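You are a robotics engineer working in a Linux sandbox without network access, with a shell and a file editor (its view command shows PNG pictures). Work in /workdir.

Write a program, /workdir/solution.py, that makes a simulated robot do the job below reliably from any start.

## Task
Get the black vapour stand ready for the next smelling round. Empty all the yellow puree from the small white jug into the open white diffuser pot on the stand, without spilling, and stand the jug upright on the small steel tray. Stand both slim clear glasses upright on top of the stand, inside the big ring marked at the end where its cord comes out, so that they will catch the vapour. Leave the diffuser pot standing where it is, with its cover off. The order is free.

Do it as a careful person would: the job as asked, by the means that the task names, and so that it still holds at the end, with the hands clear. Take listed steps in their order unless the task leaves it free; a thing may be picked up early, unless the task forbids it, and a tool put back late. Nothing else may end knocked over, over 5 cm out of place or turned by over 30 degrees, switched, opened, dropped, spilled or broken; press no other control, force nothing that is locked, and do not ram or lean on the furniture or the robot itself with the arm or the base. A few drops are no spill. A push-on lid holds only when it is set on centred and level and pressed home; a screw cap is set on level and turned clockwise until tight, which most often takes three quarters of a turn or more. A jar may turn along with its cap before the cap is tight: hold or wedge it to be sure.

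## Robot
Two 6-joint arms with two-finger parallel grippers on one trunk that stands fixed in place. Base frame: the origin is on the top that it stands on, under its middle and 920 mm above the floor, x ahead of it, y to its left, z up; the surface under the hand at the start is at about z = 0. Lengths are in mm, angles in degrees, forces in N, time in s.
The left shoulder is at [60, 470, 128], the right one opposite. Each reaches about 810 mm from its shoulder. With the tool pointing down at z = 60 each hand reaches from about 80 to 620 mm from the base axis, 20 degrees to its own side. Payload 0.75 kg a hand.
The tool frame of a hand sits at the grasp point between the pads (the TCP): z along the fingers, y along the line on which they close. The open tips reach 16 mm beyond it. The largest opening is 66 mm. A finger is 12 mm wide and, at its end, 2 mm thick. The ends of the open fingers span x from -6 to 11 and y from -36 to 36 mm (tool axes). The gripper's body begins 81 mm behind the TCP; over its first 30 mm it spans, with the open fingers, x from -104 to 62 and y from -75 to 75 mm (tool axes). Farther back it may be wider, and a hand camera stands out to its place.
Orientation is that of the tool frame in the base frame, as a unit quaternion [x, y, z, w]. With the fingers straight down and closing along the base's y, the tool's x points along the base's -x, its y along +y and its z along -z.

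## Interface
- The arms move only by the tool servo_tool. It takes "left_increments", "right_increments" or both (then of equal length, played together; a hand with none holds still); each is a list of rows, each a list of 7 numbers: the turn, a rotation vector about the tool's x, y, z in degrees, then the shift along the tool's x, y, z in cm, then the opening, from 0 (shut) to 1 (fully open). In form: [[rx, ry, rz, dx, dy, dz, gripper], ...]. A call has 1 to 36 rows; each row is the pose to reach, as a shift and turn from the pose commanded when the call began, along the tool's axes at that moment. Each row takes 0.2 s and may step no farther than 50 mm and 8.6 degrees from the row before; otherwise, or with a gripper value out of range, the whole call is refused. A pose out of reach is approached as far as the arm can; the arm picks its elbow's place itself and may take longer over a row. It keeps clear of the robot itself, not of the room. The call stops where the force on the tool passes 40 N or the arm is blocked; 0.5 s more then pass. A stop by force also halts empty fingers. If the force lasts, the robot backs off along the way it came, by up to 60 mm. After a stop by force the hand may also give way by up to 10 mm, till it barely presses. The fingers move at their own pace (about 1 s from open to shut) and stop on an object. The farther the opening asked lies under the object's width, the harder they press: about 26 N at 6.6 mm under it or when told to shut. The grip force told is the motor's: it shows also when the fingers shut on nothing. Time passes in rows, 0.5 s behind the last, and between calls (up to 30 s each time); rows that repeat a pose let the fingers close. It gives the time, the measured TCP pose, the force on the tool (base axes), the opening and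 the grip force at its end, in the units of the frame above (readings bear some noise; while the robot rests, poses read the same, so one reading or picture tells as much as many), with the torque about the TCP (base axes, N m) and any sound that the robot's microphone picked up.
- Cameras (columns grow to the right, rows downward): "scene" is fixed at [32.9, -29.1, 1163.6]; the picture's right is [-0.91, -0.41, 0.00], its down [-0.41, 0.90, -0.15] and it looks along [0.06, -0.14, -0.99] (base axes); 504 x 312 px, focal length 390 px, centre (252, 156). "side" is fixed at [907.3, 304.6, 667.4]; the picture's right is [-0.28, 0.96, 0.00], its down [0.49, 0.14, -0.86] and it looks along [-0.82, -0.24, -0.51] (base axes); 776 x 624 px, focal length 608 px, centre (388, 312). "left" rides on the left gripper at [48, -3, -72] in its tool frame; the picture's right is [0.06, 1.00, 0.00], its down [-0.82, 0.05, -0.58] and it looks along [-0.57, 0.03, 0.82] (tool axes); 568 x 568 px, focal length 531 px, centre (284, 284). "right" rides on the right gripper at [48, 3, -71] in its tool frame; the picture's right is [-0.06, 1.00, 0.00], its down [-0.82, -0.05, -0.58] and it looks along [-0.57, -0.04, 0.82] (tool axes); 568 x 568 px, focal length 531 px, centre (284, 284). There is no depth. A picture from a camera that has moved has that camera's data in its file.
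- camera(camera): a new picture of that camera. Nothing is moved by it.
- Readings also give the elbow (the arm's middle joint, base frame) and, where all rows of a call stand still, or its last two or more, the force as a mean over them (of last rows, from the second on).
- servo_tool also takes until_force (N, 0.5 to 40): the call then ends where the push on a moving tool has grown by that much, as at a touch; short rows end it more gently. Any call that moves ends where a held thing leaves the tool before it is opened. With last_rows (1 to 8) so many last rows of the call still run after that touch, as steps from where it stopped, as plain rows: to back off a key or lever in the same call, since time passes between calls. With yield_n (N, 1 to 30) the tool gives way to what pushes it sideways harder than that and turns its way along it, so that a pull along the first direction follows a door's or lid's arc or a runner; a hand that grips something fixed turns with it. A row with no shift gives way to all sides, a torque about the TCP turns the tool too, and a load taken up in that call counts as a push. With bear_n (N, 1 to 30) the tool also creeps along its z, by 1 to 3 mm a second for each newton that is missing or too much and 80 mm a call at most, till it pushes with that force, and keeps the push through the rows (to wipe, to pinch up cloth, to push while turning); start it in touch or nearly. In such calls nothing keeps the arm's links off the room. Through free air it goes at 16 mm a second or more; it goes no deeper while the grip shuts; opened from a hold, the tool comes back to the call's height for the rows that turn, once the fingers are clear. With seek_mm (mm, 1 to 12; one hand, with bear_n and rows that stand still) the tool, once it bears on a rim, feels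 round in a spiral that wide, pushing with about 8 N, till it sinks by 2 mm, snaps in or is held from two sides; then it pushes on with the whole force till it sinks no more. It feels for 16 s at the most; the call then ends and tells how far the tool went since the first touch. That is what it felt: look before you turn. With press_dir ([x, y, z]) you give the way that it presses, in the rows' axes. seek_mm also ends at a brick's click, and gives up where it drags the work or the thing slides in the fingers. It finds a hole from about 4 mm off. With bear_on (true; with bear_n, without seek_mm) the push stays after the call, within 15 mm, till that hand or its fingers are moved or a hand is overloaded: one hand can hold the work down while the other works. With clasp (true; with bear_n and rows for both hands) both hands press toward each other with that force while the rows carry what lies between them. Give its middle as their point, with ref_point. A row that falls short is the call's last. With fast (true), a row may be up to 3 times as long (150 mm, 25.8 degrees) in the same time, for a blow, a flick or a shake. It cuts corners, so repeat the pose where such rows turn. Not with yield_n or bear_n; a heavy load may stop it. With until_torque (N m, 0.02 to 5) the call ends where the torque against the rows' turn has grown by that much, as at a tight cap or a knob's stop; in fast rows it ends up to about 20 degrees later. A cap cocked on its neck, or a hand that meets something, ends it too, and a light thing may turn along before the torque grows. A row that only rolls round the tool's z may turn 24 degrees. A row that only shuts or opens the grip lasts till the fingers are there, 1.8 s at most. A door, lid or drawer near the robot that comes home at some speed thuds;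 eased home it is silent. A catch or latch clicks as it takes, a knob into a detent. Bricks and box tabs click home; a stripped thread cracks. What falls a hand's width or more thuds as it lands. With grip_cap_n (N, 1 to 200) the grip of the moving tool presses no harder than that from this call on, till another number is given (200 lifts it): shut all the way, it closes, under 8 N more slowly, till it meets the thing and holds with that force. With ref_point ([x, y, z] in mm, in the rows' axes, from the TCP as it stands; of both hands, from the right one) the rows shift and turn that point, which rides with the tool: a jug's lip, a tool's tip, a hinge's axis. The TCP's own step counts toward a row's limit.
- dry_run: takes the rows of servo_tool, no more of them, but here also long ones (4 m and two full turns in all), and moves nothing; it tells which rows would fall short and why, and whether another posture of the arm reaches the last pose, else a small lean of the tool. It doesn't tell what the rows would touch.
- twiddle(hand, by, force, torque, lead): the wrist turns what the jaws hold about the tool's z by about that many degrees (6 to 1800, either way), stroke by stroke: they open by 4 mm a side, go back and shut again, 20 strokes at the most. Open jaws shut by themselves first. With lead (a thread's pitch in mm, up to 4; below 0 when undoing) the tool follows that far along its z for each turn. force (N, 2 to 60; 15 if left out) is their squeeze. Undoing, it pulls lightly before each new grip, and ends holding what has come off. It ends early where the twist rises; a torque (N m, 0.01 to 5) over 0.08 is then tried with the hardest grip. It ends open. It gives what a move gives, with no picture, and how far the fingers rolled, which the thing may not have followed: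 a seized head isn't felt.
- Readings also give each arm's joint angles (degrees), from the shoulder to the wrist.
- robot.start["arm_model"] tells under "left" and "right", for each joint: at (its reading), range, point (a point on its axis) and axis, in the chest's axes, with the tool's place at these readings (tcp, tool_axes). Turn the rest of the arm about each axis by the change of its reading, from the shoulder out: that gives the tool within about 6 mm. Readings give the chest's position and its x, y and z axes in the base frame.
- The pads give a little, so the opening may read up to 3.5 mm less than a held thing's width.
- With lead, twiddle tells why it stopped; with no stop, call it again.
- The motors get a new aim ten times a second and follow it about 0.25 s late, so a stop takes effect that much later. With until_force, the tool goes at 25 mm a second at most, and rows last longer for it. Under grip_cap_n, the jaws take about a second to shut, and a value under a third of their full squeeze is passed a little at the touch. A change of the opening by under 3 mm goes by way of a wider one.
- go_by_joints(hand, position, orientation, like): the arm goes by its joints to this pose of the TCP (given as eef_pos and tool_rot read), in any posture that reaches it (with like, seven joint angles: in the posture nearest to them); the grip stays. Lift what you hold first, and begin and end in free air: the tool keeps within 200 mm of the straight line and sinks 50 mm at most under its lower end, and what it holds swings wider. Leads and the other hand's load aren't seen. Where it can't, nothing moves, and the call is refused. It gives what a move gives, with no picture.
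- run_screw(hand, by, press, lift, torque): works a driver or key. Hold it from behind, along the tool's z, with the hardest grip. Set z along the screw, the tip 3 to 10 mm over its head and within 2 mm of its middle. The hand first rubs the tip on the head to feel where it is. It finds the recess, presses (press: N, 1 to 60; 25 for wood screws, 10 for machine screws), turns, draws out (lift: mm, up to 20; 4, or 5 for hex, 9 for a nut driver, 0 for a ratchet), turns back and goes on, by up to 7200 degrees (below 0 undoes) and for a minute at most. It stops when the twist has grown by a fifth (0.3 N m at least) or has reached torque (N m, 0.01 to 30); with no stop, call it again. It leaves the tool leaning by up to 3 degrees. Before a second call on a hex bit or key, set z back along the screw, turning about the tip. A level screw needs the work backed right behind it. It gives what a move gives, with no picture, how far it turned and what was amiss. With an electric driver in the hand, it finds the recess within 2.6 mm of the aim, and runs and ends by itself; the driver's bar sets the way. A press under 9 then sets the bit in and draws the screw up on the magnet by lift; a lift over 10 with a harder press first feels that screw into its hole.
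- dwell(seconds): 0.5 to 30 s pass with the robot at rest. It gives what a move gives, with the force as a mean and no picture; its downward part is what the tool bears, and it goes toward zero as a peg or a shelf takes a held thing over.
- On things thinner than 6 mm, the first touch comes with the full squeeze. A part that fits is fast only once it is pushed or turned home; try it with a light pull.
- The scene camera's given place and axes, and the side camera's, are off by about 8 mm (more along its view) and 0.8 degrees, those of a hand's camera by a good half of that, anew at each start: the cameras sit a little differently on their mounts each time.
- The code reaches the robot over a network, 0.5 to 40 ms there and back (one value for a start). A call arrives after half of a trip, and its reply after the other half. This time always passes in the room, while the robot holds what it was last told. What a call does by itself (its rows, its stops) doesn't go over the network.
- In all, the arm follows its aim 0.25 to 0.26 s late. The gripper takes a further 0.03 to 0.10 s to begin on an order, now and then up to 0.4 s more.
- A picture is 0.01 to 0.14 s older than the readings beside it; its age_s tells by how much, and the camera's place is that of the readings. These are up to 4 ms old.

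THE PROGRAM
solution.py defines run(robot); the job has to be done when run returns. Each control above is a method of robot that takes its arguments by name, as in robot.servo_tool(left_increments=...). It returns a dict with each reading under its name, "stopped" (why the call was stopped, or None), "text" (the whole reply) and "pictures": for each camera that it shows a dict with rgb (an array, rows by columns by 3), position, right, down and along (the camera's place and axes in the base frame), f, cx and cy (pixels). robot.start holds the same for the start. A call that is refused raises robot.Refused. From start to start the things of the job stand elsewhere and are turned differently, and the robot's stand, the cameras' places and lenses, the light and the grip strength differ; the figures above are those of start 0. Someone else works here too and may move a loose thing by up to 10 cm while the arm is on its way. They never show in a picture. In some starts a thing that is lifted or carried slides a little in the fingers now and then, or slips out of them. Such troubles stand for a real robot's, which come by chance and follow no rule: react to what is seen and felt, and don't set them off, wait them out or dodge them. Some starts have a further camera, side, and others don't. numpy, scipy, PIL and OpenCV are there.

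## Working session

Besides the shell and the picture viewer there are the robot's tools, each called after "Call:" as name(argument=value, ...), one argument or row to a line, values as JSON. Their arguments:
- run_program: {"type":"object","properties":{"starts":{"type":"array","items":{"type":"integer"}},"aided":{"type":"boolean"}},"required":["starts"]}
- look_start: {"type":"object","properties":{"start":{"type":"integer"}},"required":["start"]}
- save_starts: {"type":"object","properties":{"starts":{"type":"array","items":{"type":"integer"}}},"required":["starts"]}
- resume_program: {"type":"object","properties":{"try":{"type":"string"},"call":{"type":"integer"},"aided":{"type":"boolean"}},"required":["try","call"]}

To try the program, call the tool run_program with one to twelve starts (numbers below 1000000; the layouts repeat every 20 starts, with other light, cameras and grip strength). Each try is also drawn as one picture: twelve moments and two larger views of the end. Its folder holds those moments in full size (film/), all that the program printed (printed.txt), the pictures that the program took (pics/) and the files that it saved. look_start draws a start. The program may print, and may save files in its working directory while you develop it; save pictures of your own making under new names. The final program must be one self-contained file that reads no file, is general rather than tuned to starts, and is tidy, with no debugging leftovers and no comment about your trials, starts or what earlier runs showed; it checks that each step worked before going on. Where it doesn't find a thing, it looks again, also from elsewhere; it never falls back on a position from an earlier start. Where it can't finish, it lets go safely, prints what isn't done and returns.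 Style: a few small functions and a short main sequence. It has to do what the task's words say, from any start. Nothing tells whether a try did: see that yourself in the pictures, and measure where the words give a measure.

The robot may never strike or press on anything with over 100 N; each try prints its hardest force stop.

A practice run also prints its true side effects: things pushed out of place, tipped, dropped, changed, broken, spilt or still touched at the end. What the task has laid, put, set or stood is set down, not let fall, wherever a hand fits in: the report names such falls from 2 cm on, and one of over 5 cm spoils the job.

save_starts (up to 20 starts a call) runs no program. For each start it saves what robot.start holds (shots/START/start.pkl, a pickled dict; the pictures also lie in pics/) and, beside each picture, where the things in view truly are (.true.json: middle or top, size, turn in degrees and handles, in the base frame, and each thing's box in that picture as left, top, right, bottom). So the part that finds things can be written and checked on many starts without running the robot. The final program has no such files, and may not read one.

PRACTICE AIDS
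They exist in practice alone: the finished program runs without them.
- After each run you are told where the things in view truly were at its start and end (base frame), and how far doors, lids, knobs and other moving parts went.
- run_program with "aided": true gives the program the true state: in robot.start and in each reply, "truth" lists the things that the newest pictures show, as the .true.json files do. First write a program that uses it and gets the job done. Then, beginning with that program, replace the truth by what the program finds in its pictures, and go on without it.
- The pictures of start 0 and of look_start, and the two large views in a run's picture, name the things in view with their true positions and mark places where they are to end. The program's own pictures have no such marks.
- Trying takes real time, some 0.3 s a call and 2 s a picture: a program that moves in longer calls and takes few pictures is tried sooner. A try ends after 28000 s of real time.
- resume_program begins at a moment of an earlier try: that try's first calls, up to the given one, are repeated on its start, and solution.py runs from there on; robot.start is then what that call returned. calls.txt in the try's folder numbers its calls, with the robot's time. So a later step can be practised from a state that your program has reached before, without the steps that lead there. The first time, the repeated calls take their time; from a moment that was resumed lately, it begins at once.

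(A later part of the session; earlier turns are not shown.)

```bash
cd /workdir && wc -l p*.py && cat p1_geometry.py p2_room.py
```

```text
  115 p1_geometry.py
  109 p2_room.py
  289 p3_vision.py
  155 p4_arm.py
  581 p5_job.py
  107 plan.py
    9 prof.py
 1365 total
"""Empty the jug into the diffuser pot, stand it on the tray, and stand both glasses in the ring at the cord's end.

Poses are 4 x 4 matrices in the base frame, in mm and degrees; a thing's frame has its origin under its middle.
"""
from itertools import product

import cv2
import numpy as np
from numpy.linalg import inv, norm
from scipy.sparse.csgraph import dijkstra
from scipy.spatial.transform import Rotation


class Trouble(Exception):
    """A step did not go as it should."""


# ---------------------------------------------------------------- poses and kinematics

SHOULDER = {'right': np.array([60., -470, 128]), 'left': np.array([60., 470, 128])}
MIRROR = {'right': 1, 'left': -1}
UPPER_ARM, FOREARM, HAND = np.array([60., 0, 300]), 300., 199.8
LOWEST, HIGHEST = np.array([-175., -104, 19, -175, -105, -175]), np.array([175., 70, 178, 175, 126, 175])
PARKED = np.array([0., -19, 91, 0, 109, 0])


def shift(x=0., y=0., z=0.):
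    x, y, z = np.broadcast_arrays(x, y, z)
    pose = np.tile(np.eye(4), x.shape + (1, 1))
    pose[..., :3, 3] = np.stack([x, y, z], -1)
    return pose


def turn(axis, degrees):
    angle, (i, j) = np.radians(degrees), {'x': (1, 2), 'y': (2, 0), 'z': (0, 1)}[axis]
    pose = np.tile(np.eye(4), np.shape(angle) + (1, 1))
    pose[..., i, i] = pose[..., j, j] = np.cos(angle)
    pose[..., j, i], pose[..., i, j] = np.sin(angle), -np.sin(angle)
    return pose


def nudge(x):
    """The pose for a shift and a rotation vector."""
    pose = shift(*np.moveaxis(x[..., :3], -1, 0))
    pose[..., :3, :3] = Rotation.from_rotvec(x[..., 3:].reshape(-1, 3), True).as_matrix().reshape(x.shape[:-1] + (3, 3))
    return pose


def difference(a, b):
    """The nudge that leads from pose a to pose b, in the axes of a."""
    step = inv(a) @ b
    return np.concatenate([step[..., :3, 3], Rotation.from_matrix(step[..., :3, :3]).as_rotvec(True)], -1)


def line(a, b, mm=12.):
    step = difference(a, b)
    count = int(max(norm(step[:3]) / mm, norm(step[3:]) / 5)) + 1
    return a @ nudge(np.outer(np.arange(1, count + 1) / count, step))


def aim(azimuth, pitch):
    """The tool pointing toward azimuth and down by pitch, its fingers closing level."""
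    return turn('z', azimuth) @ turn('y', 90. + pitch)


def apply(pose, points):
    return points @ np.swapaxes(pose[..., :3, :3], -1, -2) + pose[..., None, :3, 3]


def apart(a, b):
    return norm(a[..., :3, 3] - b[..., :3, 3], axis=-1)


def heading(pose):
    return np.degrees(np.arctan2(pose[1, 0], pose[0, 0]))


def grid(*axes):
    return np.stack(np.meshgrid(*axes, indexing='ij'), -1).reshape(-1, len(axes)).astype(float)


def around(pose, reach, step):
    """Points in a level disc about the pose."""
    steps = np.arange(-(reach // step), reach // step + 1) * step
    points = grid(steps, steps, [0])
    return points[norm(points, axis=1) <= reach] + pose[:3, 3]


def links(hand, q):
    """The poses of the forearm and the tool."""
    q = np.moveaxis(q, -1, 0)
    waist, twist, roll = (turn('z', MIRROR[hand] * q[k]) for k in (0, 3, 5))
    forearm = shift(*SHOULDER[hand]) @ waist @ turn('y', q[1]) @ shift(*UPPER_ARM) @ turn('y', q[2])
    return forearm, forearm @ shift(z=FOREARM) @ twist @ turn('y', q[4]) @ roll @ shift(z=HAND)


def forward(hand, q):
    return links(hand, q)[1]


def inverse(hand, tool, bend):
    """Joint angles for the tool pose, with the wrist bent to the side `bend`; nan where out of reach."""
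    wrist = tool[..., :3, 3] - HAND * tool[..., :3, 2] - SHOULDER[hand]
    upper, far, kink = norm(UPPER_ARM), norm(wrist, axis=-1), np.arctan2(UPPER_ARM[0], UPPER_ARM[2])
    with np.errstate(invalid='ignore'):
        elbow = np.arccos((far ** 2 - upper ** 2 - FOREARM ** 2) / (2 * upper * FOREARM)) + kink
        lean = np.arccos((far ** 2 + upper ** 2 - FOREARM ** 2) / (2 * upper * far))
    shoulder, waist = np.arccos(wrist[..., 2] / far) - lean - kink, np.arctan2(wrist[..., 1], wrist[..., 0])
    rest = turn('y', -np.degrees(shoulder + elbow)) @ turn('z', -np.degrees(waist)) @ tool
    twist = np.arctan2(bend * rest[..., 1, 2], bend * rest[..., 0, 2])
    roll = np.arctan2(bend * rest[..., 2, 1], -bend * rest[..., 2, 0])
    wrist_bend, mirror = bend * np.arccos(rest[..., 2, 2].clip(-1, 1)), MIRROR[hand]
    return np.degrees(np.stack([mirror * waist, shoulder, elbow, mirror * twist, wrist_bend, mirror * roll], -1))


# ---------------------------------------------------------------- free space

PLATE, TRAY_FLOOR, POT_RIM, RING = 75., 4., 153., shift(107., 0., 75.)
CLUTTER = 115.  # nothing that stands on the table is taller

# Upright rounded boxes in a thing's frame: x, y, half length, half width, rounding, height.
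SOLIDS = {
    'robot': [(0, 0, 0, 0, 52, 48), (0, 0, 0, 0, 36, 110)] + [solid for y in (-470, 470) for solid in (
        (60, y, 0, 0, 68, 150), (60, y, 0, 0, 108, 22), (-70, y, 55, 40, 0, 65))],
    'stand': [(0, 0, 216, 110, 0, PLATE), (0, -112, 110, 0, 12, 45)] + [
        (x, y, 0, 0, 8, 88) for x in (-204, 12, 204) for y in (-99, 99)] + [
        (0, 1235, 2000, 1000, 0, CLUTTER), (-1450, 0, 1000, 2000, 0, CLUTTER), (1610, 0, 1000, 2000, 0, CLUTTER),
        (-200, 200, 30, 20, 50, CLUTTER)],
    'pot': [(0, 0, 0, 0, 37, 78), (0, 0, 0, 0, 42, 9)],
    'tray': [(0, 0, 58, 53, 12, 14)],
    'jug': [(0, 0, 0, 0, 39, 100), (-55, 0, 15, 0, 7, 94)],
    'glass': [(0, 0, 0, 0, 20, 98)],
}
POLE = [((0, 0, 90), (-150, 0, 570), 19), ((-110, -40, 670), (-110, 40, 670), 75)]
# Balls that fill a carried thing: x, y, z, radius.
BALLS = {'jug': np.array([(0, 0, 37, 39), (0, 0, 72, 33), (28, 0, 88, 13), (-52, 0, 55, 28)], float),
         'glass': np.array([(0, 0, 20, 20), (0, 0, 48, 19), (0, 0, 80, 18)], float)}


def kind_of(name):
    return name.split()[-1]


def hand_balls(gap):
    balls = [(-80, 0, -108, 33), (-45, 0, -115, 20), (48, 0, -77, 16), (0, 0, -130, 36), (0, 0, -165, 38), (0, 0, -200, 38)]
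    for side in (-1, 1):
        balls += [(3, side * (gap / 2 + 2), 9, 8), (2, side * (gap / 2 + 5), -10, 13)]
        for x in (-1, 1):
            balls += [(10 * x, side * (gap / 2 + 10), -33, 14), (14 * x, side * (gap / 2 + 13), -58, 17),
                      (12 * x, side * 60, -92, 25), (12 * x, side * 20, -92, 25)]
    return np.array(balls, float)


def to_rod(points, a, b, radius):
    a, ab = np.asarray(a, float)[..., None, :], np.subtract(b, a)[..., None, :]
    along = (((points - a) * ab).sum(-1) / (ab * ab).sum(-1)).clip(0, 1)
    return norm(points - a - along[..., None] * ab, axis=-1) - radius


def to_things(points, things, rods=POLE):
    """The distance of points from the given things and rods."""
    distance = np.min([to_rod(points, *rod) for rod in rods], 0)
    for name, pose in things.items():
        x, y, z = np.moveaxis(apply(inv(pose), points), -1, 0)
        for x0, y0, length, width, rounding, height in SOLIDS[kind_of(name)]:
            dx, dy = np.abs(x - x0) - length, np.abs(y - y0) - width
            side = np.hypot(dx.clip(0), dy.clip(0)) + np.minimum(np.maximum(dx, dy), 0) - rounding
            outside = np.hypot(side.clip(0), np.maximum(z - height, -z - 20).clip(0))
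            distance = np.minimum(distance, outside + np.minimum(np.maximum(side, z - height), 0))
    return distance


def clearance(hand, q, things, rods, balls, floor=0., sag=0.):
    """The least room, in mm, that the arm has in each posture; a joint's end counts as a wall."""
    slack = 3 * (np.nan_to_num(np.minimum(q - LOWEST, HIGHEST - q).min(-1), nan=-99) - 3)
    usable = slack > 0
    forearm, tool = links(hand, q[usable])
    points = np.concatenate([apply(tool, balls[:, :3]), apply(forearm, np.outer(np.arange(5) * 60, (0, 0, 1)))], 1)
    room = np.minimum(to_things(points - (0, 0, sag), things, rods), points[..., 2] - floor) - np.r_[balls[:, 3], [35] * 5]
    front, elbow = np.flatnonzero(balls[:, 2] > -120), forearm[:, :3, 3]
    own = np.minimum(to_rod(points[:, front], SHOULDER[hand], elbow, 27),
                     to_rod(points[:, front], elbow, elbow + 230 * forearm[:, :3, 2], 17)) - balls[front, 3]
    slack[usable] = np.minimum(slack[usable], np.minimum(room.min(1), 1.5 * own.min(1)))
    return slack


def between(a, b, degrees):
    count = int(np.abs(b - a).max() / degrees) + 1
    return a + np.outer(np.arange(1, count + 1) / count, b - a)


def route(hand, start, goal, room, margin, random):
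    """Postures that lead from start to goal with room all the way, from a lazily checked road map."""
    ends, mix = np.array([start, goal]), random.random((600, 1))
    near_ends = room(ends) - 2

    def free(q):
        return room(q) > np.minimum(margin, (near_ends + np.abs(q[:, None] - ends).max(2)).min(1))

    if free(between(start, goal, 2)).all():
        return ends
    tools = forward(hand, ends)
    level = turn('z', random.normal(0, 50, 600)) @ tools[random.integers(2, size=600)]
    level[:, :3, 3] = tools[0, :3, 3] + mix * (tools[1] - tools[0])[:3, 3] + random.normal((0, 0, 80), 110, (600, 3))
    nodes = random.permutation(np.vstack([inverse(hand, level, 1), inverse(hand, level, -1),
                                          start + mix * (goal - start) + random.normal(0, 25, (600, 6))]))
    nodes = np.vstack([ends, nodes[free(nodes)][:160]])
    cost, checked = norm((nodes[:, None] - nodes) * (2, 2, 2, 1, 1, .6), axis=2) ** 1.3, set()
    for _ in range(500):
        before, path = dijkstra(cost, indices=1, return_predecessors=True)[1], [0]
        while path[-1] > 1 or path == [0]:
            path.append(before[path[-1]])
        if path[-1] < 0:
            break
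        for a, b in set(zip(path, path[1:])) - checked:
            if free(between(nodes[a], nodes[b], 2)).all():
                checked.add((a, b))
            else:
                cost[a, b] = cost[b, a] = 0
        if checked.issuperset(zip(path, path[1:])):
            return nodes[path]
    raise Trouble(f'no free way for the {hand} arm')
```

```bash
cd /workdir && cat p3_vision.py
```

```text
# ---------------------------------------------------------------- finding things in pictures

def circle(radius, z, x=0., y=0.):
    angles = np.linspace(-np.pi, np.pi, 49)
    return np.stack([x + radius * np.cos(angles), y + radius * np.sin(angles), z + 0 * angles], -1)


def sides(length, width, z, corner=0):
    """The straight sides of a rectangle with cut corners."""
    halves = [(length, corner - width, z), (length, width - corner, z)], [(length - corner, width, z), (corner - length, width, z)]
    return [np.multiply(side, (s, s, 1)) for side in halves for s in (1, -1)]


def stroke(sort, width, weight, corners, parts=1):
    """A curve that shows on a thing, as points followed by a second point a little way on from each.

    It is a 'bright', 'dark' or either ('line') line of that width, a 'rim' round something darker, an 'edge', a 'step'
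    from dark to light, or a patch of a tint. Corners with a fourth number show that far aside, as seen by the camera.
    """
    at = np.linspace(0, len(corners) - 1, (len(corners) - 1) * parts + 1)
    points = np.stack([np.interp(at, np.arange(len(corners)), c) for c in np.transpose(corners)], -1)
    middles, along = (points[1:] + points[:-1]) / 2, np.diff(points, axis=0)
    return sort, width, weight, np.float32([middles, middles + along / norm(along, axis=1, keepdims=True)])


def outline(sort, width, weight, axis, radii, parts):
    """Both sides of a round thing."""
    return [stroke(sort, width, weight / 2, np.c_[axis, side * np.broadcast_to(radii, len(axis))], parts) for side in (-1, 1)]


def upright(*heights):
    return np.outer(heights, (0, 0, 1))


JUG_RIM = np.interp(np.abs(np.linspace(-180, 180, 49)), (0, 10, 20, 30, 45, 90, 180), (37, 35.2, 32, 29.6, 28.8, 29, 30.1))
HANDLE = np.array([(-39.5, 0, 88), (-50, 0, 89.5), (-60.5, 0, 85.6), (-67.9, 0, 78), (-71.3, 0, 68), (-69.8, 0, 58.4),
                   (-64.2, 0, 48.1), (-56.4, 0, 38.8), (-46.5, 0, 31.7)])
BODY, GIRTH = upright(20, 30, 45, 60, 75, 85), (38, 38, 36.3, 33.5, 30, 28.5)
RINGS = [(107, 0, 98.75), (107, 0, 86.1), (-104.15, -4.3, 98.75), (-104.15, -4.3, 86.1),
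         (90.7, -30.9, 43.65), (90.7, -30.9, 16.3), (-79.3, -28.3, 43.65), (-79.3, -28.3, 16.3)]
CORD = [(235, 54, 20), (260, 73, 8), (280, 100, 3), (300, 126, 3), (320, 144, 3), (350, 155, 3)]
FINGER = [(12.2, 36.4, 5), (9.1, 34.5, 16)], [(7.7, 32.9, 17), (0, 32.9, 17)], [(-1.4, 33, 16), (-10.2, 34.7, -15)]
LOOKS = {
    'pot': [stroke('bright', 3.2, 1, circle(34.2, 77.2)), stroke('yellow', 0, .3, circle(10, 55)[::8])],
    'jug': [stroke('rim', 3, 1, circle(JUG_RIM, 100)), stroke('bright', 11, .3, HANDLE[:5], 2),
            stroke('white', 0, .1, circle(27, 70)[::4])],
    'handle': outline('edge', 1, 2, HANDLE, 4.3, 3) + [stroke('bright', 9, .5, HANDLE[1:-1], 2)],
    'top handle': outline('edge', 1, 1, HANDLE[:5], 5.6, 3) + [stroke('rim', 3, .5, circle(JUG_RIM, 100))],
    'held handle': outline('edge', 1, 2, HANDLE[2:], 4.3, 4) + outline('edge', 1, 1, BODY[:4], GIRTH[:4], 4),
    'held jug': [stroke('rim', 3, 1, circle(JUG_RIM, 100)), stroke('bright', 11, .3, HANDLE[:4], 2),
                 *outline('edge', 2, .4, BODY, GIRTH, 2)],
    'glass': [stroke('dark', 1.3, 1, circle(16.3, 98)), *outline('edge', 1, .5, upright(95, 20), (16.5, 19.6), 10),
              stroke('edge', 1, .3, circle(19.6, 18))],
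    'lying glass': [*outline('edge', 1, .8, upright(97, 18), (16.5, 19.6), 16), stroke('bright', 14, .6, upright(92, 10), 12),
                    *outline('line', 1, .4, upright(17, 1), (19.6, 16.3), 5), stroke('edge', 1.5, .4, circle(16, 0)),
                    stroke('dark', 2.5, .3, circle(15.6, .5))],
    'tray': [stroke('edge', 2, .25, side, 6) for side in sides(62, 57, 4, 10)] + [
        stroke('line', 2, .25, side, 6) for side in sides(69, 64, 14, 14)] + [stroke('white', 0, .4, circle(45, 4)[::4])],
    'stand': [stroke('bright', 1, r / 200, circle(r * 1.002, PLATE, x, y)) for x, y, r in RINGS] + [
        stroke('edge', 2, .2, side, 10) for side in sides(215.5, 109, PLATE)] + [stroke('dark', 6, .5, CORD, 2)],
    'fingers': [stroke('step', .5, 1, np.multiply(edge, (1, side, 1))[::side], 8) for side in (-1, 1) for edge in FINGER],
}
FAINT = {'pot': .15, 'jug': .12, 'handle': .1, 'glass': .06, 'tray': .15, 'stand': .08, 'fingers': .3}  # contrast that counts half
STEP = {'pot': 5, 'jug': 6, 'glass': 3, 'lying glass': 6, 'tray': 9, 'stand': 8}  # of the search, in mm
TURN = {'pot': 0, 'jug': 15, 'glass': 0, 'lying glass': 6, 'tray': 10, 'stand': 4}  # and in degrees
SLACK = {'glass': .5, 'lying glass': .5}
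LAID = shift(z=18.4) @ turn('y', 92.4) @ shift(z=-49.)  # a glass on its side


def contrast(sort, before, here, after):
    if sort in ('step', 'edge'):
        return (after - before).clip(0) if sort == 'step' else np.abs(after - before)
    if sort == 'rim':
        return (here - np.maximum(before, after - .25)).clip(0)
    bright, dark = (here - np.maximum(before, after)).clip(0), (np.minimum(before, after) - here).clip(0)
    return bright * (sort != 'dark') + dark * (sort != 'bright')


class View:
    """One picture, with the pose of its camera."""

    def __init__(self, picture, camera, motors=None):
        self.camera, self.motors, self.rgb = camera, motors, picture['rgb']
        self.pose = self.told = np.vstack([np.transpose([picture[k] for k in ('right', 'down', 'along', 'position')]), (0, 0, 0, 1)])
        self.f, self.centre = picture['f'], np.float32([picture['cx'] - .5, picture['cy'] - .5])
        rgb = np.float32(self.rgb)
        self.light, self.clear, self.maps = np.log(rgb.mean(2) + 12), np.ones(rgb.shape[:2], np.float32), {}
        self.tints = {'yellow': (4 * (rgb[..., :2].min(2) - rgb[..., 2]) / (rgb.mean(2) + 20) - .4).clip(0, 1),
                      'white': (2 * (self.light - np.median(self.light))).clip(0, 1)}

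    def corrected(self, errors):
        """The camera's true pose, given six joint offsets and six errors of its mount."""
        pose = self.told @ nudge(errors[..., 6:])
        if self.motors is None:
            return pose
        return forward(self.camera, self.motors + errors[..., :6]) @ inv(forward(self.camera, self.motors)) @ pose

    def project(self, points):
        return self.f * points[..., :2] / np.maximum(points[..., 2:], 1) + self.centre

    def pixels(self, points):
        return self.project(apply(inv(self.pose), points))

    def ignore(self, outline):
        """Take no evidence from the part of the picture within the outline's points."""
        corners = np.int32(self.pixels(outline))
        cv2.polylines(cv2.fillPoly(self.clear, [corners], 0), [corners], True, 0, 12 if self.camera in SHOULDER else 1)

    def trace(self, relative, points):
        """Where a stroke's points lie in the picture, and the angles of its normals."""
        at, ahead = (apply(np.float32(relative), p[:, :3]) for p in points)
        if points.shape[2] > 3:
            aside = np.cross(at, ahead)
            aside /= norm(aside, axis=-1, keepdims=True) + 1e-9
            at, ahead = at + aside * points[0, :, 3:], ahead + aside * points[1, :, 3:]
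        at, ahead = self.project(at), self.project(ahead)
        return at, np.arctan2(ahead[..., 0] - at[..., 0], at[..., 1] - ahead[..., 1])

    def scale(self, kind, relative):
        """Pixels to the mm on the thing."""
        return self.f / max(60., np.median(apply(relative, LOOKS[kind][0][3][0, :, :3].mean(0, keepdims=True))[..., 2]))

    def blurred(self, width):
        """The spacing of samples across a line that many pixels wide, and the picture blurred to suit."""
        half = 1.5 ** max(1, round(np.log(.75 * width + .7) / np.log(1.5)))
        if half not in self.maps:
            self.maps[half] = cv2.GaussianBlur(self.light, (0, 0), .35 * half)
        return half, self.maps[half]

    def evidence(self, sort, width, faint, slack):
        """For each direction of the normal, a map of how well that sort of curve shows within `slack` pixels."""
        half, here = self.blurred(width)
        key = sort, half, faint
        if key not in self.maps:
            if sort in self.tints:
                maps = [self.tints[sort]]
            else:
                taps = [cv2.warpAffine(here, np.float32([[1, 0, half * np.cos(a)], [0, 1, half * np.sin(a)]]), here.shape[::-1],
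                                       borderMode=cv2.BORDER_REPLICATE) for a in np.arange(16) * np.pi / 8]
                raw = [contrast(sort, taps[k], here, taps[k - 8]) for k in range(16 if sort in ('step', 'rim') else 8)]
                excess = (raw[k] - np.maximum(raw[k - 4], raw[(k + 4) % len(raw)]) for k in range(len(raw)))
                maps = (m / (np.abs(m) + faint) for m in excess)
            self.maps[key] = [cv2.convertScaleAbs(m * self.clear, alpha=127, beta=127) for m in maps]
        if (key, slack) not in self.maps:
            disc = cv2.getStructuringElement(cv2.MORPH_ELLIPSE, (1 if sort in self.tints else 2 * slack + 1,) * 2)
            self.maps[key, slack] = maps = np.stack([cv2.dilate(m, disc) for m in self.maps[key]])
            maps[:, [0, -1]] = maps[:, :, [0, -1]] = 127
        return self.maps[key, slack]

    def score(self, kind, poses, tolerance):
        """How well the thing shows in each pose: about 0 for chance, 1 at best."""
        relative, total = inv(self.pose) @ poses, 0
        scale = self.scale(kind, relative[::50])
        for sort, width, weight, points in LOOKS[kind]:
            maps = self.evidence(sort, width * scale, FAINT[kind_of(kind)], round(tolerance * scale))
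            at, normal = self.trace(relative, points[:, ::3] if tolerance > 3 and points.shape[1] > 40 else points)
            u, v = ((at[..., k] + .5).clip(0, maps.shape[2 - k] - 1).astype(int) for k in (0, 1))
            total = total + weight * maps[np.rint(normal * 8 / np.pi).astype(int) % len(maps), v, u].mean(-1)
        return total / 127 / sum(look[2] for look in LOOKS[kind]) - 1

    def match(self, kind, relative, reach):
        """For each stroke, the lines in the picture on which its points should lie, and their weights."""
        steps = np.arange(-reach, reach + .1, .25)
        for sort, width, _, points in LOOKS[kind]:
            if sort not in self.tints:
                half, picture = self.blurred(width * self.scale(kind, relative))
                at, angle = self.trace(relative, points)
                normal = np.stack([np.cos(angle), np.sin(angle)], -1)
                clear, *taps = (cv2.remap(layer, np.float32(at[:, None] + normal[:, None] * (steps + d)[:, None]), None,
                                          cv2.INTER_LINEAR, borderValue=np.nan)
                                for layer, d in ((self.clear, 0), (picture, -half), (picture, 0), (picture, half)))
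                profile = np.nan_to_num(clear * contrast(sort, *taps))
                peak = (profile * (1 - .5 * (steps / reach) ** 2)).argmax(1)
                top = profile[np.arange(len(at)), peak]
                crest = (profile - .6 * top[:, None]).clip(0) * (np.abs(steps - steps[peak, None]) <= half) + 1e-9
                offset = crest @ steps / crest.sum(1)
                weight = (top / (top + FAINT[kind_of(kind)])) ** 2 * (np.abs(offset) < reach - .3)
                yield points, normal, (at * normal).sum(1) + offset, weight


def fit(sights, relatives, spread, reaches, seen_at=None, start=0.):
    """The parameters, of about the given spread, that lay things onto their pictures.

    Sights are pairs of a view and a kind; relatives gives the things' poses in those cameras for rows of parameters.
    """
    x, probe = start / np.maximum(spread, 1e-9), .05 * np.vstack([0 * spread, np.eye(len(spread))])
    for reach in reaches:
        poses, seen_at = seen_at or [pose[0] for pose in relatives(x[None] * spread)], None
        matches = [list(view.match(kind, pose, reach)) for (view, kind), pose in zip(sights, poses)]
        sureness = np.hstack([m[3] for found in matches for m in found])
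        for _ in range(4):
            errors = np.hstack([(view.trace(pose, points)[0] * normal).sum(-1) - target
                                for (view, _), pose, found in zip(sights, relatives((x + probe) * spread), matches)
                                for points, normal, target, _ in found])
            typical = max(reach / 4, np.median(np.abs(errors[0])[sureness >= min(.1, sureness.max())]))
            slope, weights = (errors[1:] - errors[0]) / .05, sureness / (1 + (errors[0] / typical) ** 2)
            x -= np.linalg.solve((slope * weights) @ slope.T + np.eye(len(x)), (slope * weights) @ errors[0] + x)
    return x * spread


def scores(views, kind, poses, tolerance=0.):
    chunks = np.array_split(poses, len(poses) // 2000 + 1)
    return np.mean([np.concatenate([view.score(kind, chunk, tolerance) for chunk in chunks]) for view in views], 0)


def refine(views, kind, pose, reach, pivot=np.eye(4)):
    """The score and pose of the best match within `reach`: mm along and degrees about the thing's axes at the pivot."""
    def moved(x):
        return pose @ pivot @ nudge(x) @ inv(pivot)

    counts = np.minimum(np.ceil(np.divide(reach, 1.5)), (8, 8, 8, 6, 6, 4)).astype(int)
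    poses = moved(grid(*(np.linspace(-r, r, 2 * n + 1) for r, n in zip(reach, counts))))
    pose = poses[scores(views, kind, poses, max(.8, max(reach[:2]) / 11)).argmax()]
    pixels = max(2., 1.5 * max(view.scale(kind, inv(view.pose) @ pose) for view in views))
    pose = moved(fit([(view, kind) for view in views], lambda x: [inv(view.pose) @ moved(x) for view in views],
                     np.minimum(reach, (5., 5, 10, 5, 5, 5)), (1.5 * pixels, pixels)))
    return scores(views, kind, pose[None], SLACK.get(kind, 0.))[0], pose


def track(sights, pose, spread, pivot):
    """The pose, within about `spread` of the given one, in which a thing best matches all its sights together."""
    def moved(x):
        return pose @ pivot @ nudge(x) @ inv(pivot)

    x, random = np.zeros((1, 6)), np.random.default_rng(0)
    for scatter in (1, .6, .4, .25, .15, .1):
        x = random.choice(x, 2000) + scatter * random.normal(0, spread, (2000, 6))
        merit = sum(view.score(kind, moved(x), 3 * scatter) for view, kind in sights) - .01 * ((x / spread) ** 2).sum(1)
        x = x[np.argsort(-merit)[:int(60 * scatter)]]
    return moved(x.mean(0))


def search(views, kind, spots, count=4, rise=0., yaw=None):
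    """The best few (score, pose) of a thing that rests at one of the spots."""
    step, swing, rest = STEP[kind], TURN[kind], LAID if kind == 'lying glass' else np.eye(4)
    yaws = np.arange(0, 180 if kind == 'tray' else 360, swing or 360) if yaw is None else [yaw]
    rough = np.array([scores(views, kind, shift(*spots.T) @ turn('z', yaw) @ rest, .6 * step) for yaw in yaws])
    promise, found = rough.max(0), []
    for _ in range(count):
        k = promise.argmax()
        promise[norm(spots - spots[k], axis=1) < 4 * step] = -1
        pose = shift(*spots[k]) @ turn('z', yaws[rough[:, k].argmax()]) @ rest
        found.append(refine(views, kind, pose, (step, step, rise, 0, 0, swing), inv(rest)))
    return sorted(found, key=lambda match: -match[0])


def calibrate(views, marks, things):
    """The poses of the things and each camera's errors, from views of the fingers, the stand and each view's marks."""
    cameras = sorted({view.camera for view in views})
    hand_spread, fixed_spread = [2, 2, 2, 4, 4, 4, 3, 3, 6, .3, .3, .3], [0] * 6 + [6, 6, 12, .6, .6, .6]
    spread = np.concatenate([[20, 20, 0, 0, 0, 5]] * len(things) + [hand_spread if c in SHOULDER else fixed_spread for c in cameras])
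    sights, seen_at = [], []

    def unpack(x):
        moves, errors = np.split(x[..., :6 * len(things)], len(things), -1), np.split(x[..., 6 * len(things):], len(cameras), -1)
        return {name: things[name] @ nudge(move) for name, move in zip(things, moves)}, dict(zip(cameras, errors))

    def relatives(x):
        poses, errors = unpack(x)
        return [inv(view.told @ nudge(errors[view.camera][..., 6:])) @ forward(view.camera, view.motors) if kind == 'fingers'
                else inv(view.corrected(errors[view.camera])) @ poses[kind] for view, kind in sights]

    def note(view, kind, least, score, pose):
        if score > least:
            sights.append((view, kind))
            seen_at.append(inv(view.pose) @ pose)

    for view, names in zip(views, marks):
        view.pose, heights = view.told, (0,) if view.motors is None else (-30, -15, 0, 15, 30)
        for name in names:
            spots = np.vstack([around(shift(z=z) @ things[name], 100, STEP[name]) for z in heights])
            note(view, name, .36, *search([view], name, spots, 3, max(heights) / 3, heading(things[name]))[0])
        if view.motors is not None:
            note(view, 'fingers', .4, *refine([view], 'fingers', forward(view.camera, view.motors), (12, 12, 14, 0, 0, 0)))
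        view.maps.clear()
    marked, x = [sight for sight in sights if sight[1] != 'fingers'], fit(sights, relatives, spread, (6, 4), seen_at)
    (poses, errors), seen_at = unpack(x), relatives(x)
    for view in views:
        view.pose = view.corrected(errors[view.camera])
        note(view, 'stand', .12, *refine([view], 'stand', poses['stand'], (20, 20, 0, 0, 0, 3)))
        view.maps.clear()
    poses, errors = unpack(fit(sights, relatives, spread, (8, 6, 4, 2), seen_at, x))
    for view in views:
        view.pose = view.corrected(errors[view.camera])
    agreeing = [view.camera for view, kind in marked if view.score(kind, poses[kind][None], 1.5) > .35]
    if len(agreeing) < len(marked) - 1 or min(map(agreeing.count, SHOULDER)) < 3:
        raise Trouble('the pictures of the pot and the jug do not agree')
    return poses, errors
```

```bash
cd /workdir && cat p4_arm.py
```

```text
# ---------------------------------------------------------------- moving the arms

STRETCHED = 30.  # the elbow's angle at which the soft arm is of no more use for fine work


class Cell:
    """The robot, and what is known of the things about it."""

    def __init__(self, robot):
        self.robot, self.reading, self.random = robot, robot.start, np.random.default_rng(0)
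        self.fixed = [camera for camera in ('scene', 'side') if camera in robot.start['pictures']]
        self.errors = {camera: np.zeros(12) for camera in (*self.fixed, *SHOULDER)}
        self.things, self.handled, self.margin, self.overview = {'robot': np.eye(4)}, set(), 50, None
        self.arms = [Arm(self, hand) for hand in SHOULDER]

    def call(self, control, **arguments):
        try:
            self.reading = getattr(self.robot, control)(**arguments)
        except self.robot.Refused as refusal:
            raise Trouble(f'{control} was refused: {refusal}') from None
        return self.reading['stopped']

    def view(self, camera, motors=None):
        view = View(self.robot.camera(camera=camera)['pictures'][camera], camera, motors)
        view.pose = view.corrected(self.errors[camera])
        return view

    def without(self, *names):
        return {name: pose for name, pose in self.things.items() if name not in names}


class Arm:
    """One arm. Its poses and joint angles are true ones: the joint offsets are taken off when it is commanded."""

    def __init__(self, cell, hand):
        self.cell, self.hand = cell, hand
        self.opening, self.held, self.grip, self.errand = 1., None, None, None
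        self.command, self.bias = self.told(), np.zeros(6)

    def read(self, what):
        return self.cell.reading[f'{self.hand}_{what}']

    def motors(self):
        return np.delete(self.read('joint angles'), 2)

    def offsets(self):
        return self.cell.errors[self.hand][:6]

    def joints(self):
        return self.motors() + self.offsets()

    def told(self):
        return nudge(np.r_[self.read('eef_pos'), Rotation.from_quat(self.read('tool_rot')).as_rotvec(True)])

    def pose(self):
        return forward(self.hand, self.joints()) @ inv(forward(self.hand, self.motors())) @ self.told()

    def view(self):
        view = self.cell.view(self.hand, self.motors())
        finger = np.vstack([(36, 46, -50), *FINGER, (-24.4, 37.4, -65), (0, 90, -65)]) + (0, self.read('grip_width') / 2 - 33, 0)
        for side in (-1, 1):
            view.ignore(apply(self.pose(), finger * (1, side, 1)))
        return view

    def other(self):
        return next(arm for arm in self.cell.arms if arm is not self)

    def room(self, q, gap=66., load=None, grip=None, without=(), other=PARKED, **margins):
        """The clearance in postures q, carrying the thing `load` by `grip`, with the other arm in posture `other`."""
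        balls = hand_balls(gap)
        if load:
            filling = BALLS[kind_of(load)]
            balls = np.vstack([balls, np.c_[apply(inv(grip), filling[:, :3]), filling[:, 3]]])
        forearm, tool = links(self.other().hand, other)
        wrist, palm = apply(tool, np.array([(0, 0, -HAND), (0, 0, -80)]))
        rods = POLE + [(SHOULDER[self.other().hand], forearm[:3, 3], 50), (forearm[:3, 3], wrist, 45), (wrist, palm, 110)]
        return clearance(self.hand, q, self.cell.without(load, *without), rods, balls, **margins)

    def postures(self, paths, **room):
        """Joint angles along tool paths for both bends of the wrist, and the least room on each path."""
        q = np.stack([inverse(self.hand, paths, bend) for bend in (1, -1)])
        jerk = np.abs(np.diff(q, axis=-2)).max((-1, -2), initial=0)
        steady = (jerk < 45) & (np.abs(q[..., 4]).min(-1) > 14) & ((q > LOWEST) & (q < HIGHEST)).all((-1, -2))
        least = np.full(steady.shape, -99.)
        least[steady] = np.minimum(self.room(q[steady], **room), q[steady][..., 2] - STRETCHED).min(-1)
        return q, least

    def way_to(self, goal, start, load=None, grip=None):
        def room(q):
            free = self.room(q, 66 * self.opening, load, grip, other=self.other().joints(), floor=CLUTTER, sag=12)
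            if load == 'jug':
                free[(forward(self.hand, q) @ inv(grip))[..., 2, 2] < np.cos(np.radians(30))] = -99
            return free
        return route(self.hand, start, goal, room, self.cell.margin, self.cell.random)

    def travel(self, goal):
        """Go to a posture above everything that stands on the table, the other arm having made way."""
        if np.abs(goal - PARKED).max() > 0 and np.abs(self.other().joints() - PARKED).max() > 12:
            self.other().travel(PARKED)
        path = self.way_to(goal, self.joints(), self.held, self.grip)
        for q in np.vstack([between(a, b, 40) for a, b in zip(path, path[1:])]) - self.offsets():
            self.command, self.bias = forward(self.hand, q), np.zeros(6)
            self.watch(self.cell.call('go_by_joints', hand=self.hand, position=self.command[:3, 3].tolist(),
                                      orientation=Rotation.from_matrix(self.command[:3, :3]).as_quat().tolist(),
                                      like=np.insert(q, 2, 0).tolist()))

    def watch(self, stopped):
        if stopped:
            self.command, self.bias = self.told(), np.zeros(6)
            raise Trouble(f'the {self.hand} arm was stopped: {stopped}')

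    def rows(self, commands, **options):
        for start in range(0, len(commands), 36):
            steps = difference(self.command, commands[start:start + 36])
            rows = np.c_[steps[:, 3:], steps[:, :3] / 10, np.full(len(steps), self.opening)]
            stopped = self.cell.call('servo_tool', **{f'{self.hand}_increments': rows.tolist()}, **options)
            self.command = commands[start:start + 36][-1]
            self.watch(stopped)

    def commands(self, poses):
        """What to command so that the soft arm gets to these poses."""
        commands = forward(self.hand, inverse(self.hand, poses, np.sign(self.joints()[4])) - self.offsets())
        if np.isnan(commands).any():
            raise Trouble(f'a place is out of the {self.hand} arm\'s reach')
        commands[..., :3, 3] += self.bias[:3]
        commands[..., :3, :3] = nudge(self.bias)[:3, :3] @ commands[..., :3, :3]
        return commands

    def follow(self, poses):
        commands = self.commands(poses)
        self.rows(np.vstack([line(self.command, commands[0]), commands[1:]]))

    def slide(self, pose, mm=15.):
        self.rows(line(self.command, self.commands(pose), mm))

    def error(self, pose):
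        """The shift and the turn, in base axes, from the tool to the pose."""
        return difference(self.pose(), pose).reshape(2, 3) @ self.pose()[:3, :3].T

    def settle(self, pose, within=1.5):
        """Lean the command against sag and friction till the tool is at the pose."""
        for _ in range(5):
            error = self.error(pose)
            if norm(error, axis=1).max() < within:
                return
            if error[0, 2] < -3 and self.read('wrist_force')[2] > 17:
                raise Trouble(f'the {self.hand} hand has met something')
            self.bias = self.bias + .7 * error.ravel().clip(-15, 15)
            self.slide(pose)

    def jaws(self, opening):
        self.opening = opening
        self.rows(np.stack([self.command] * 3))
```

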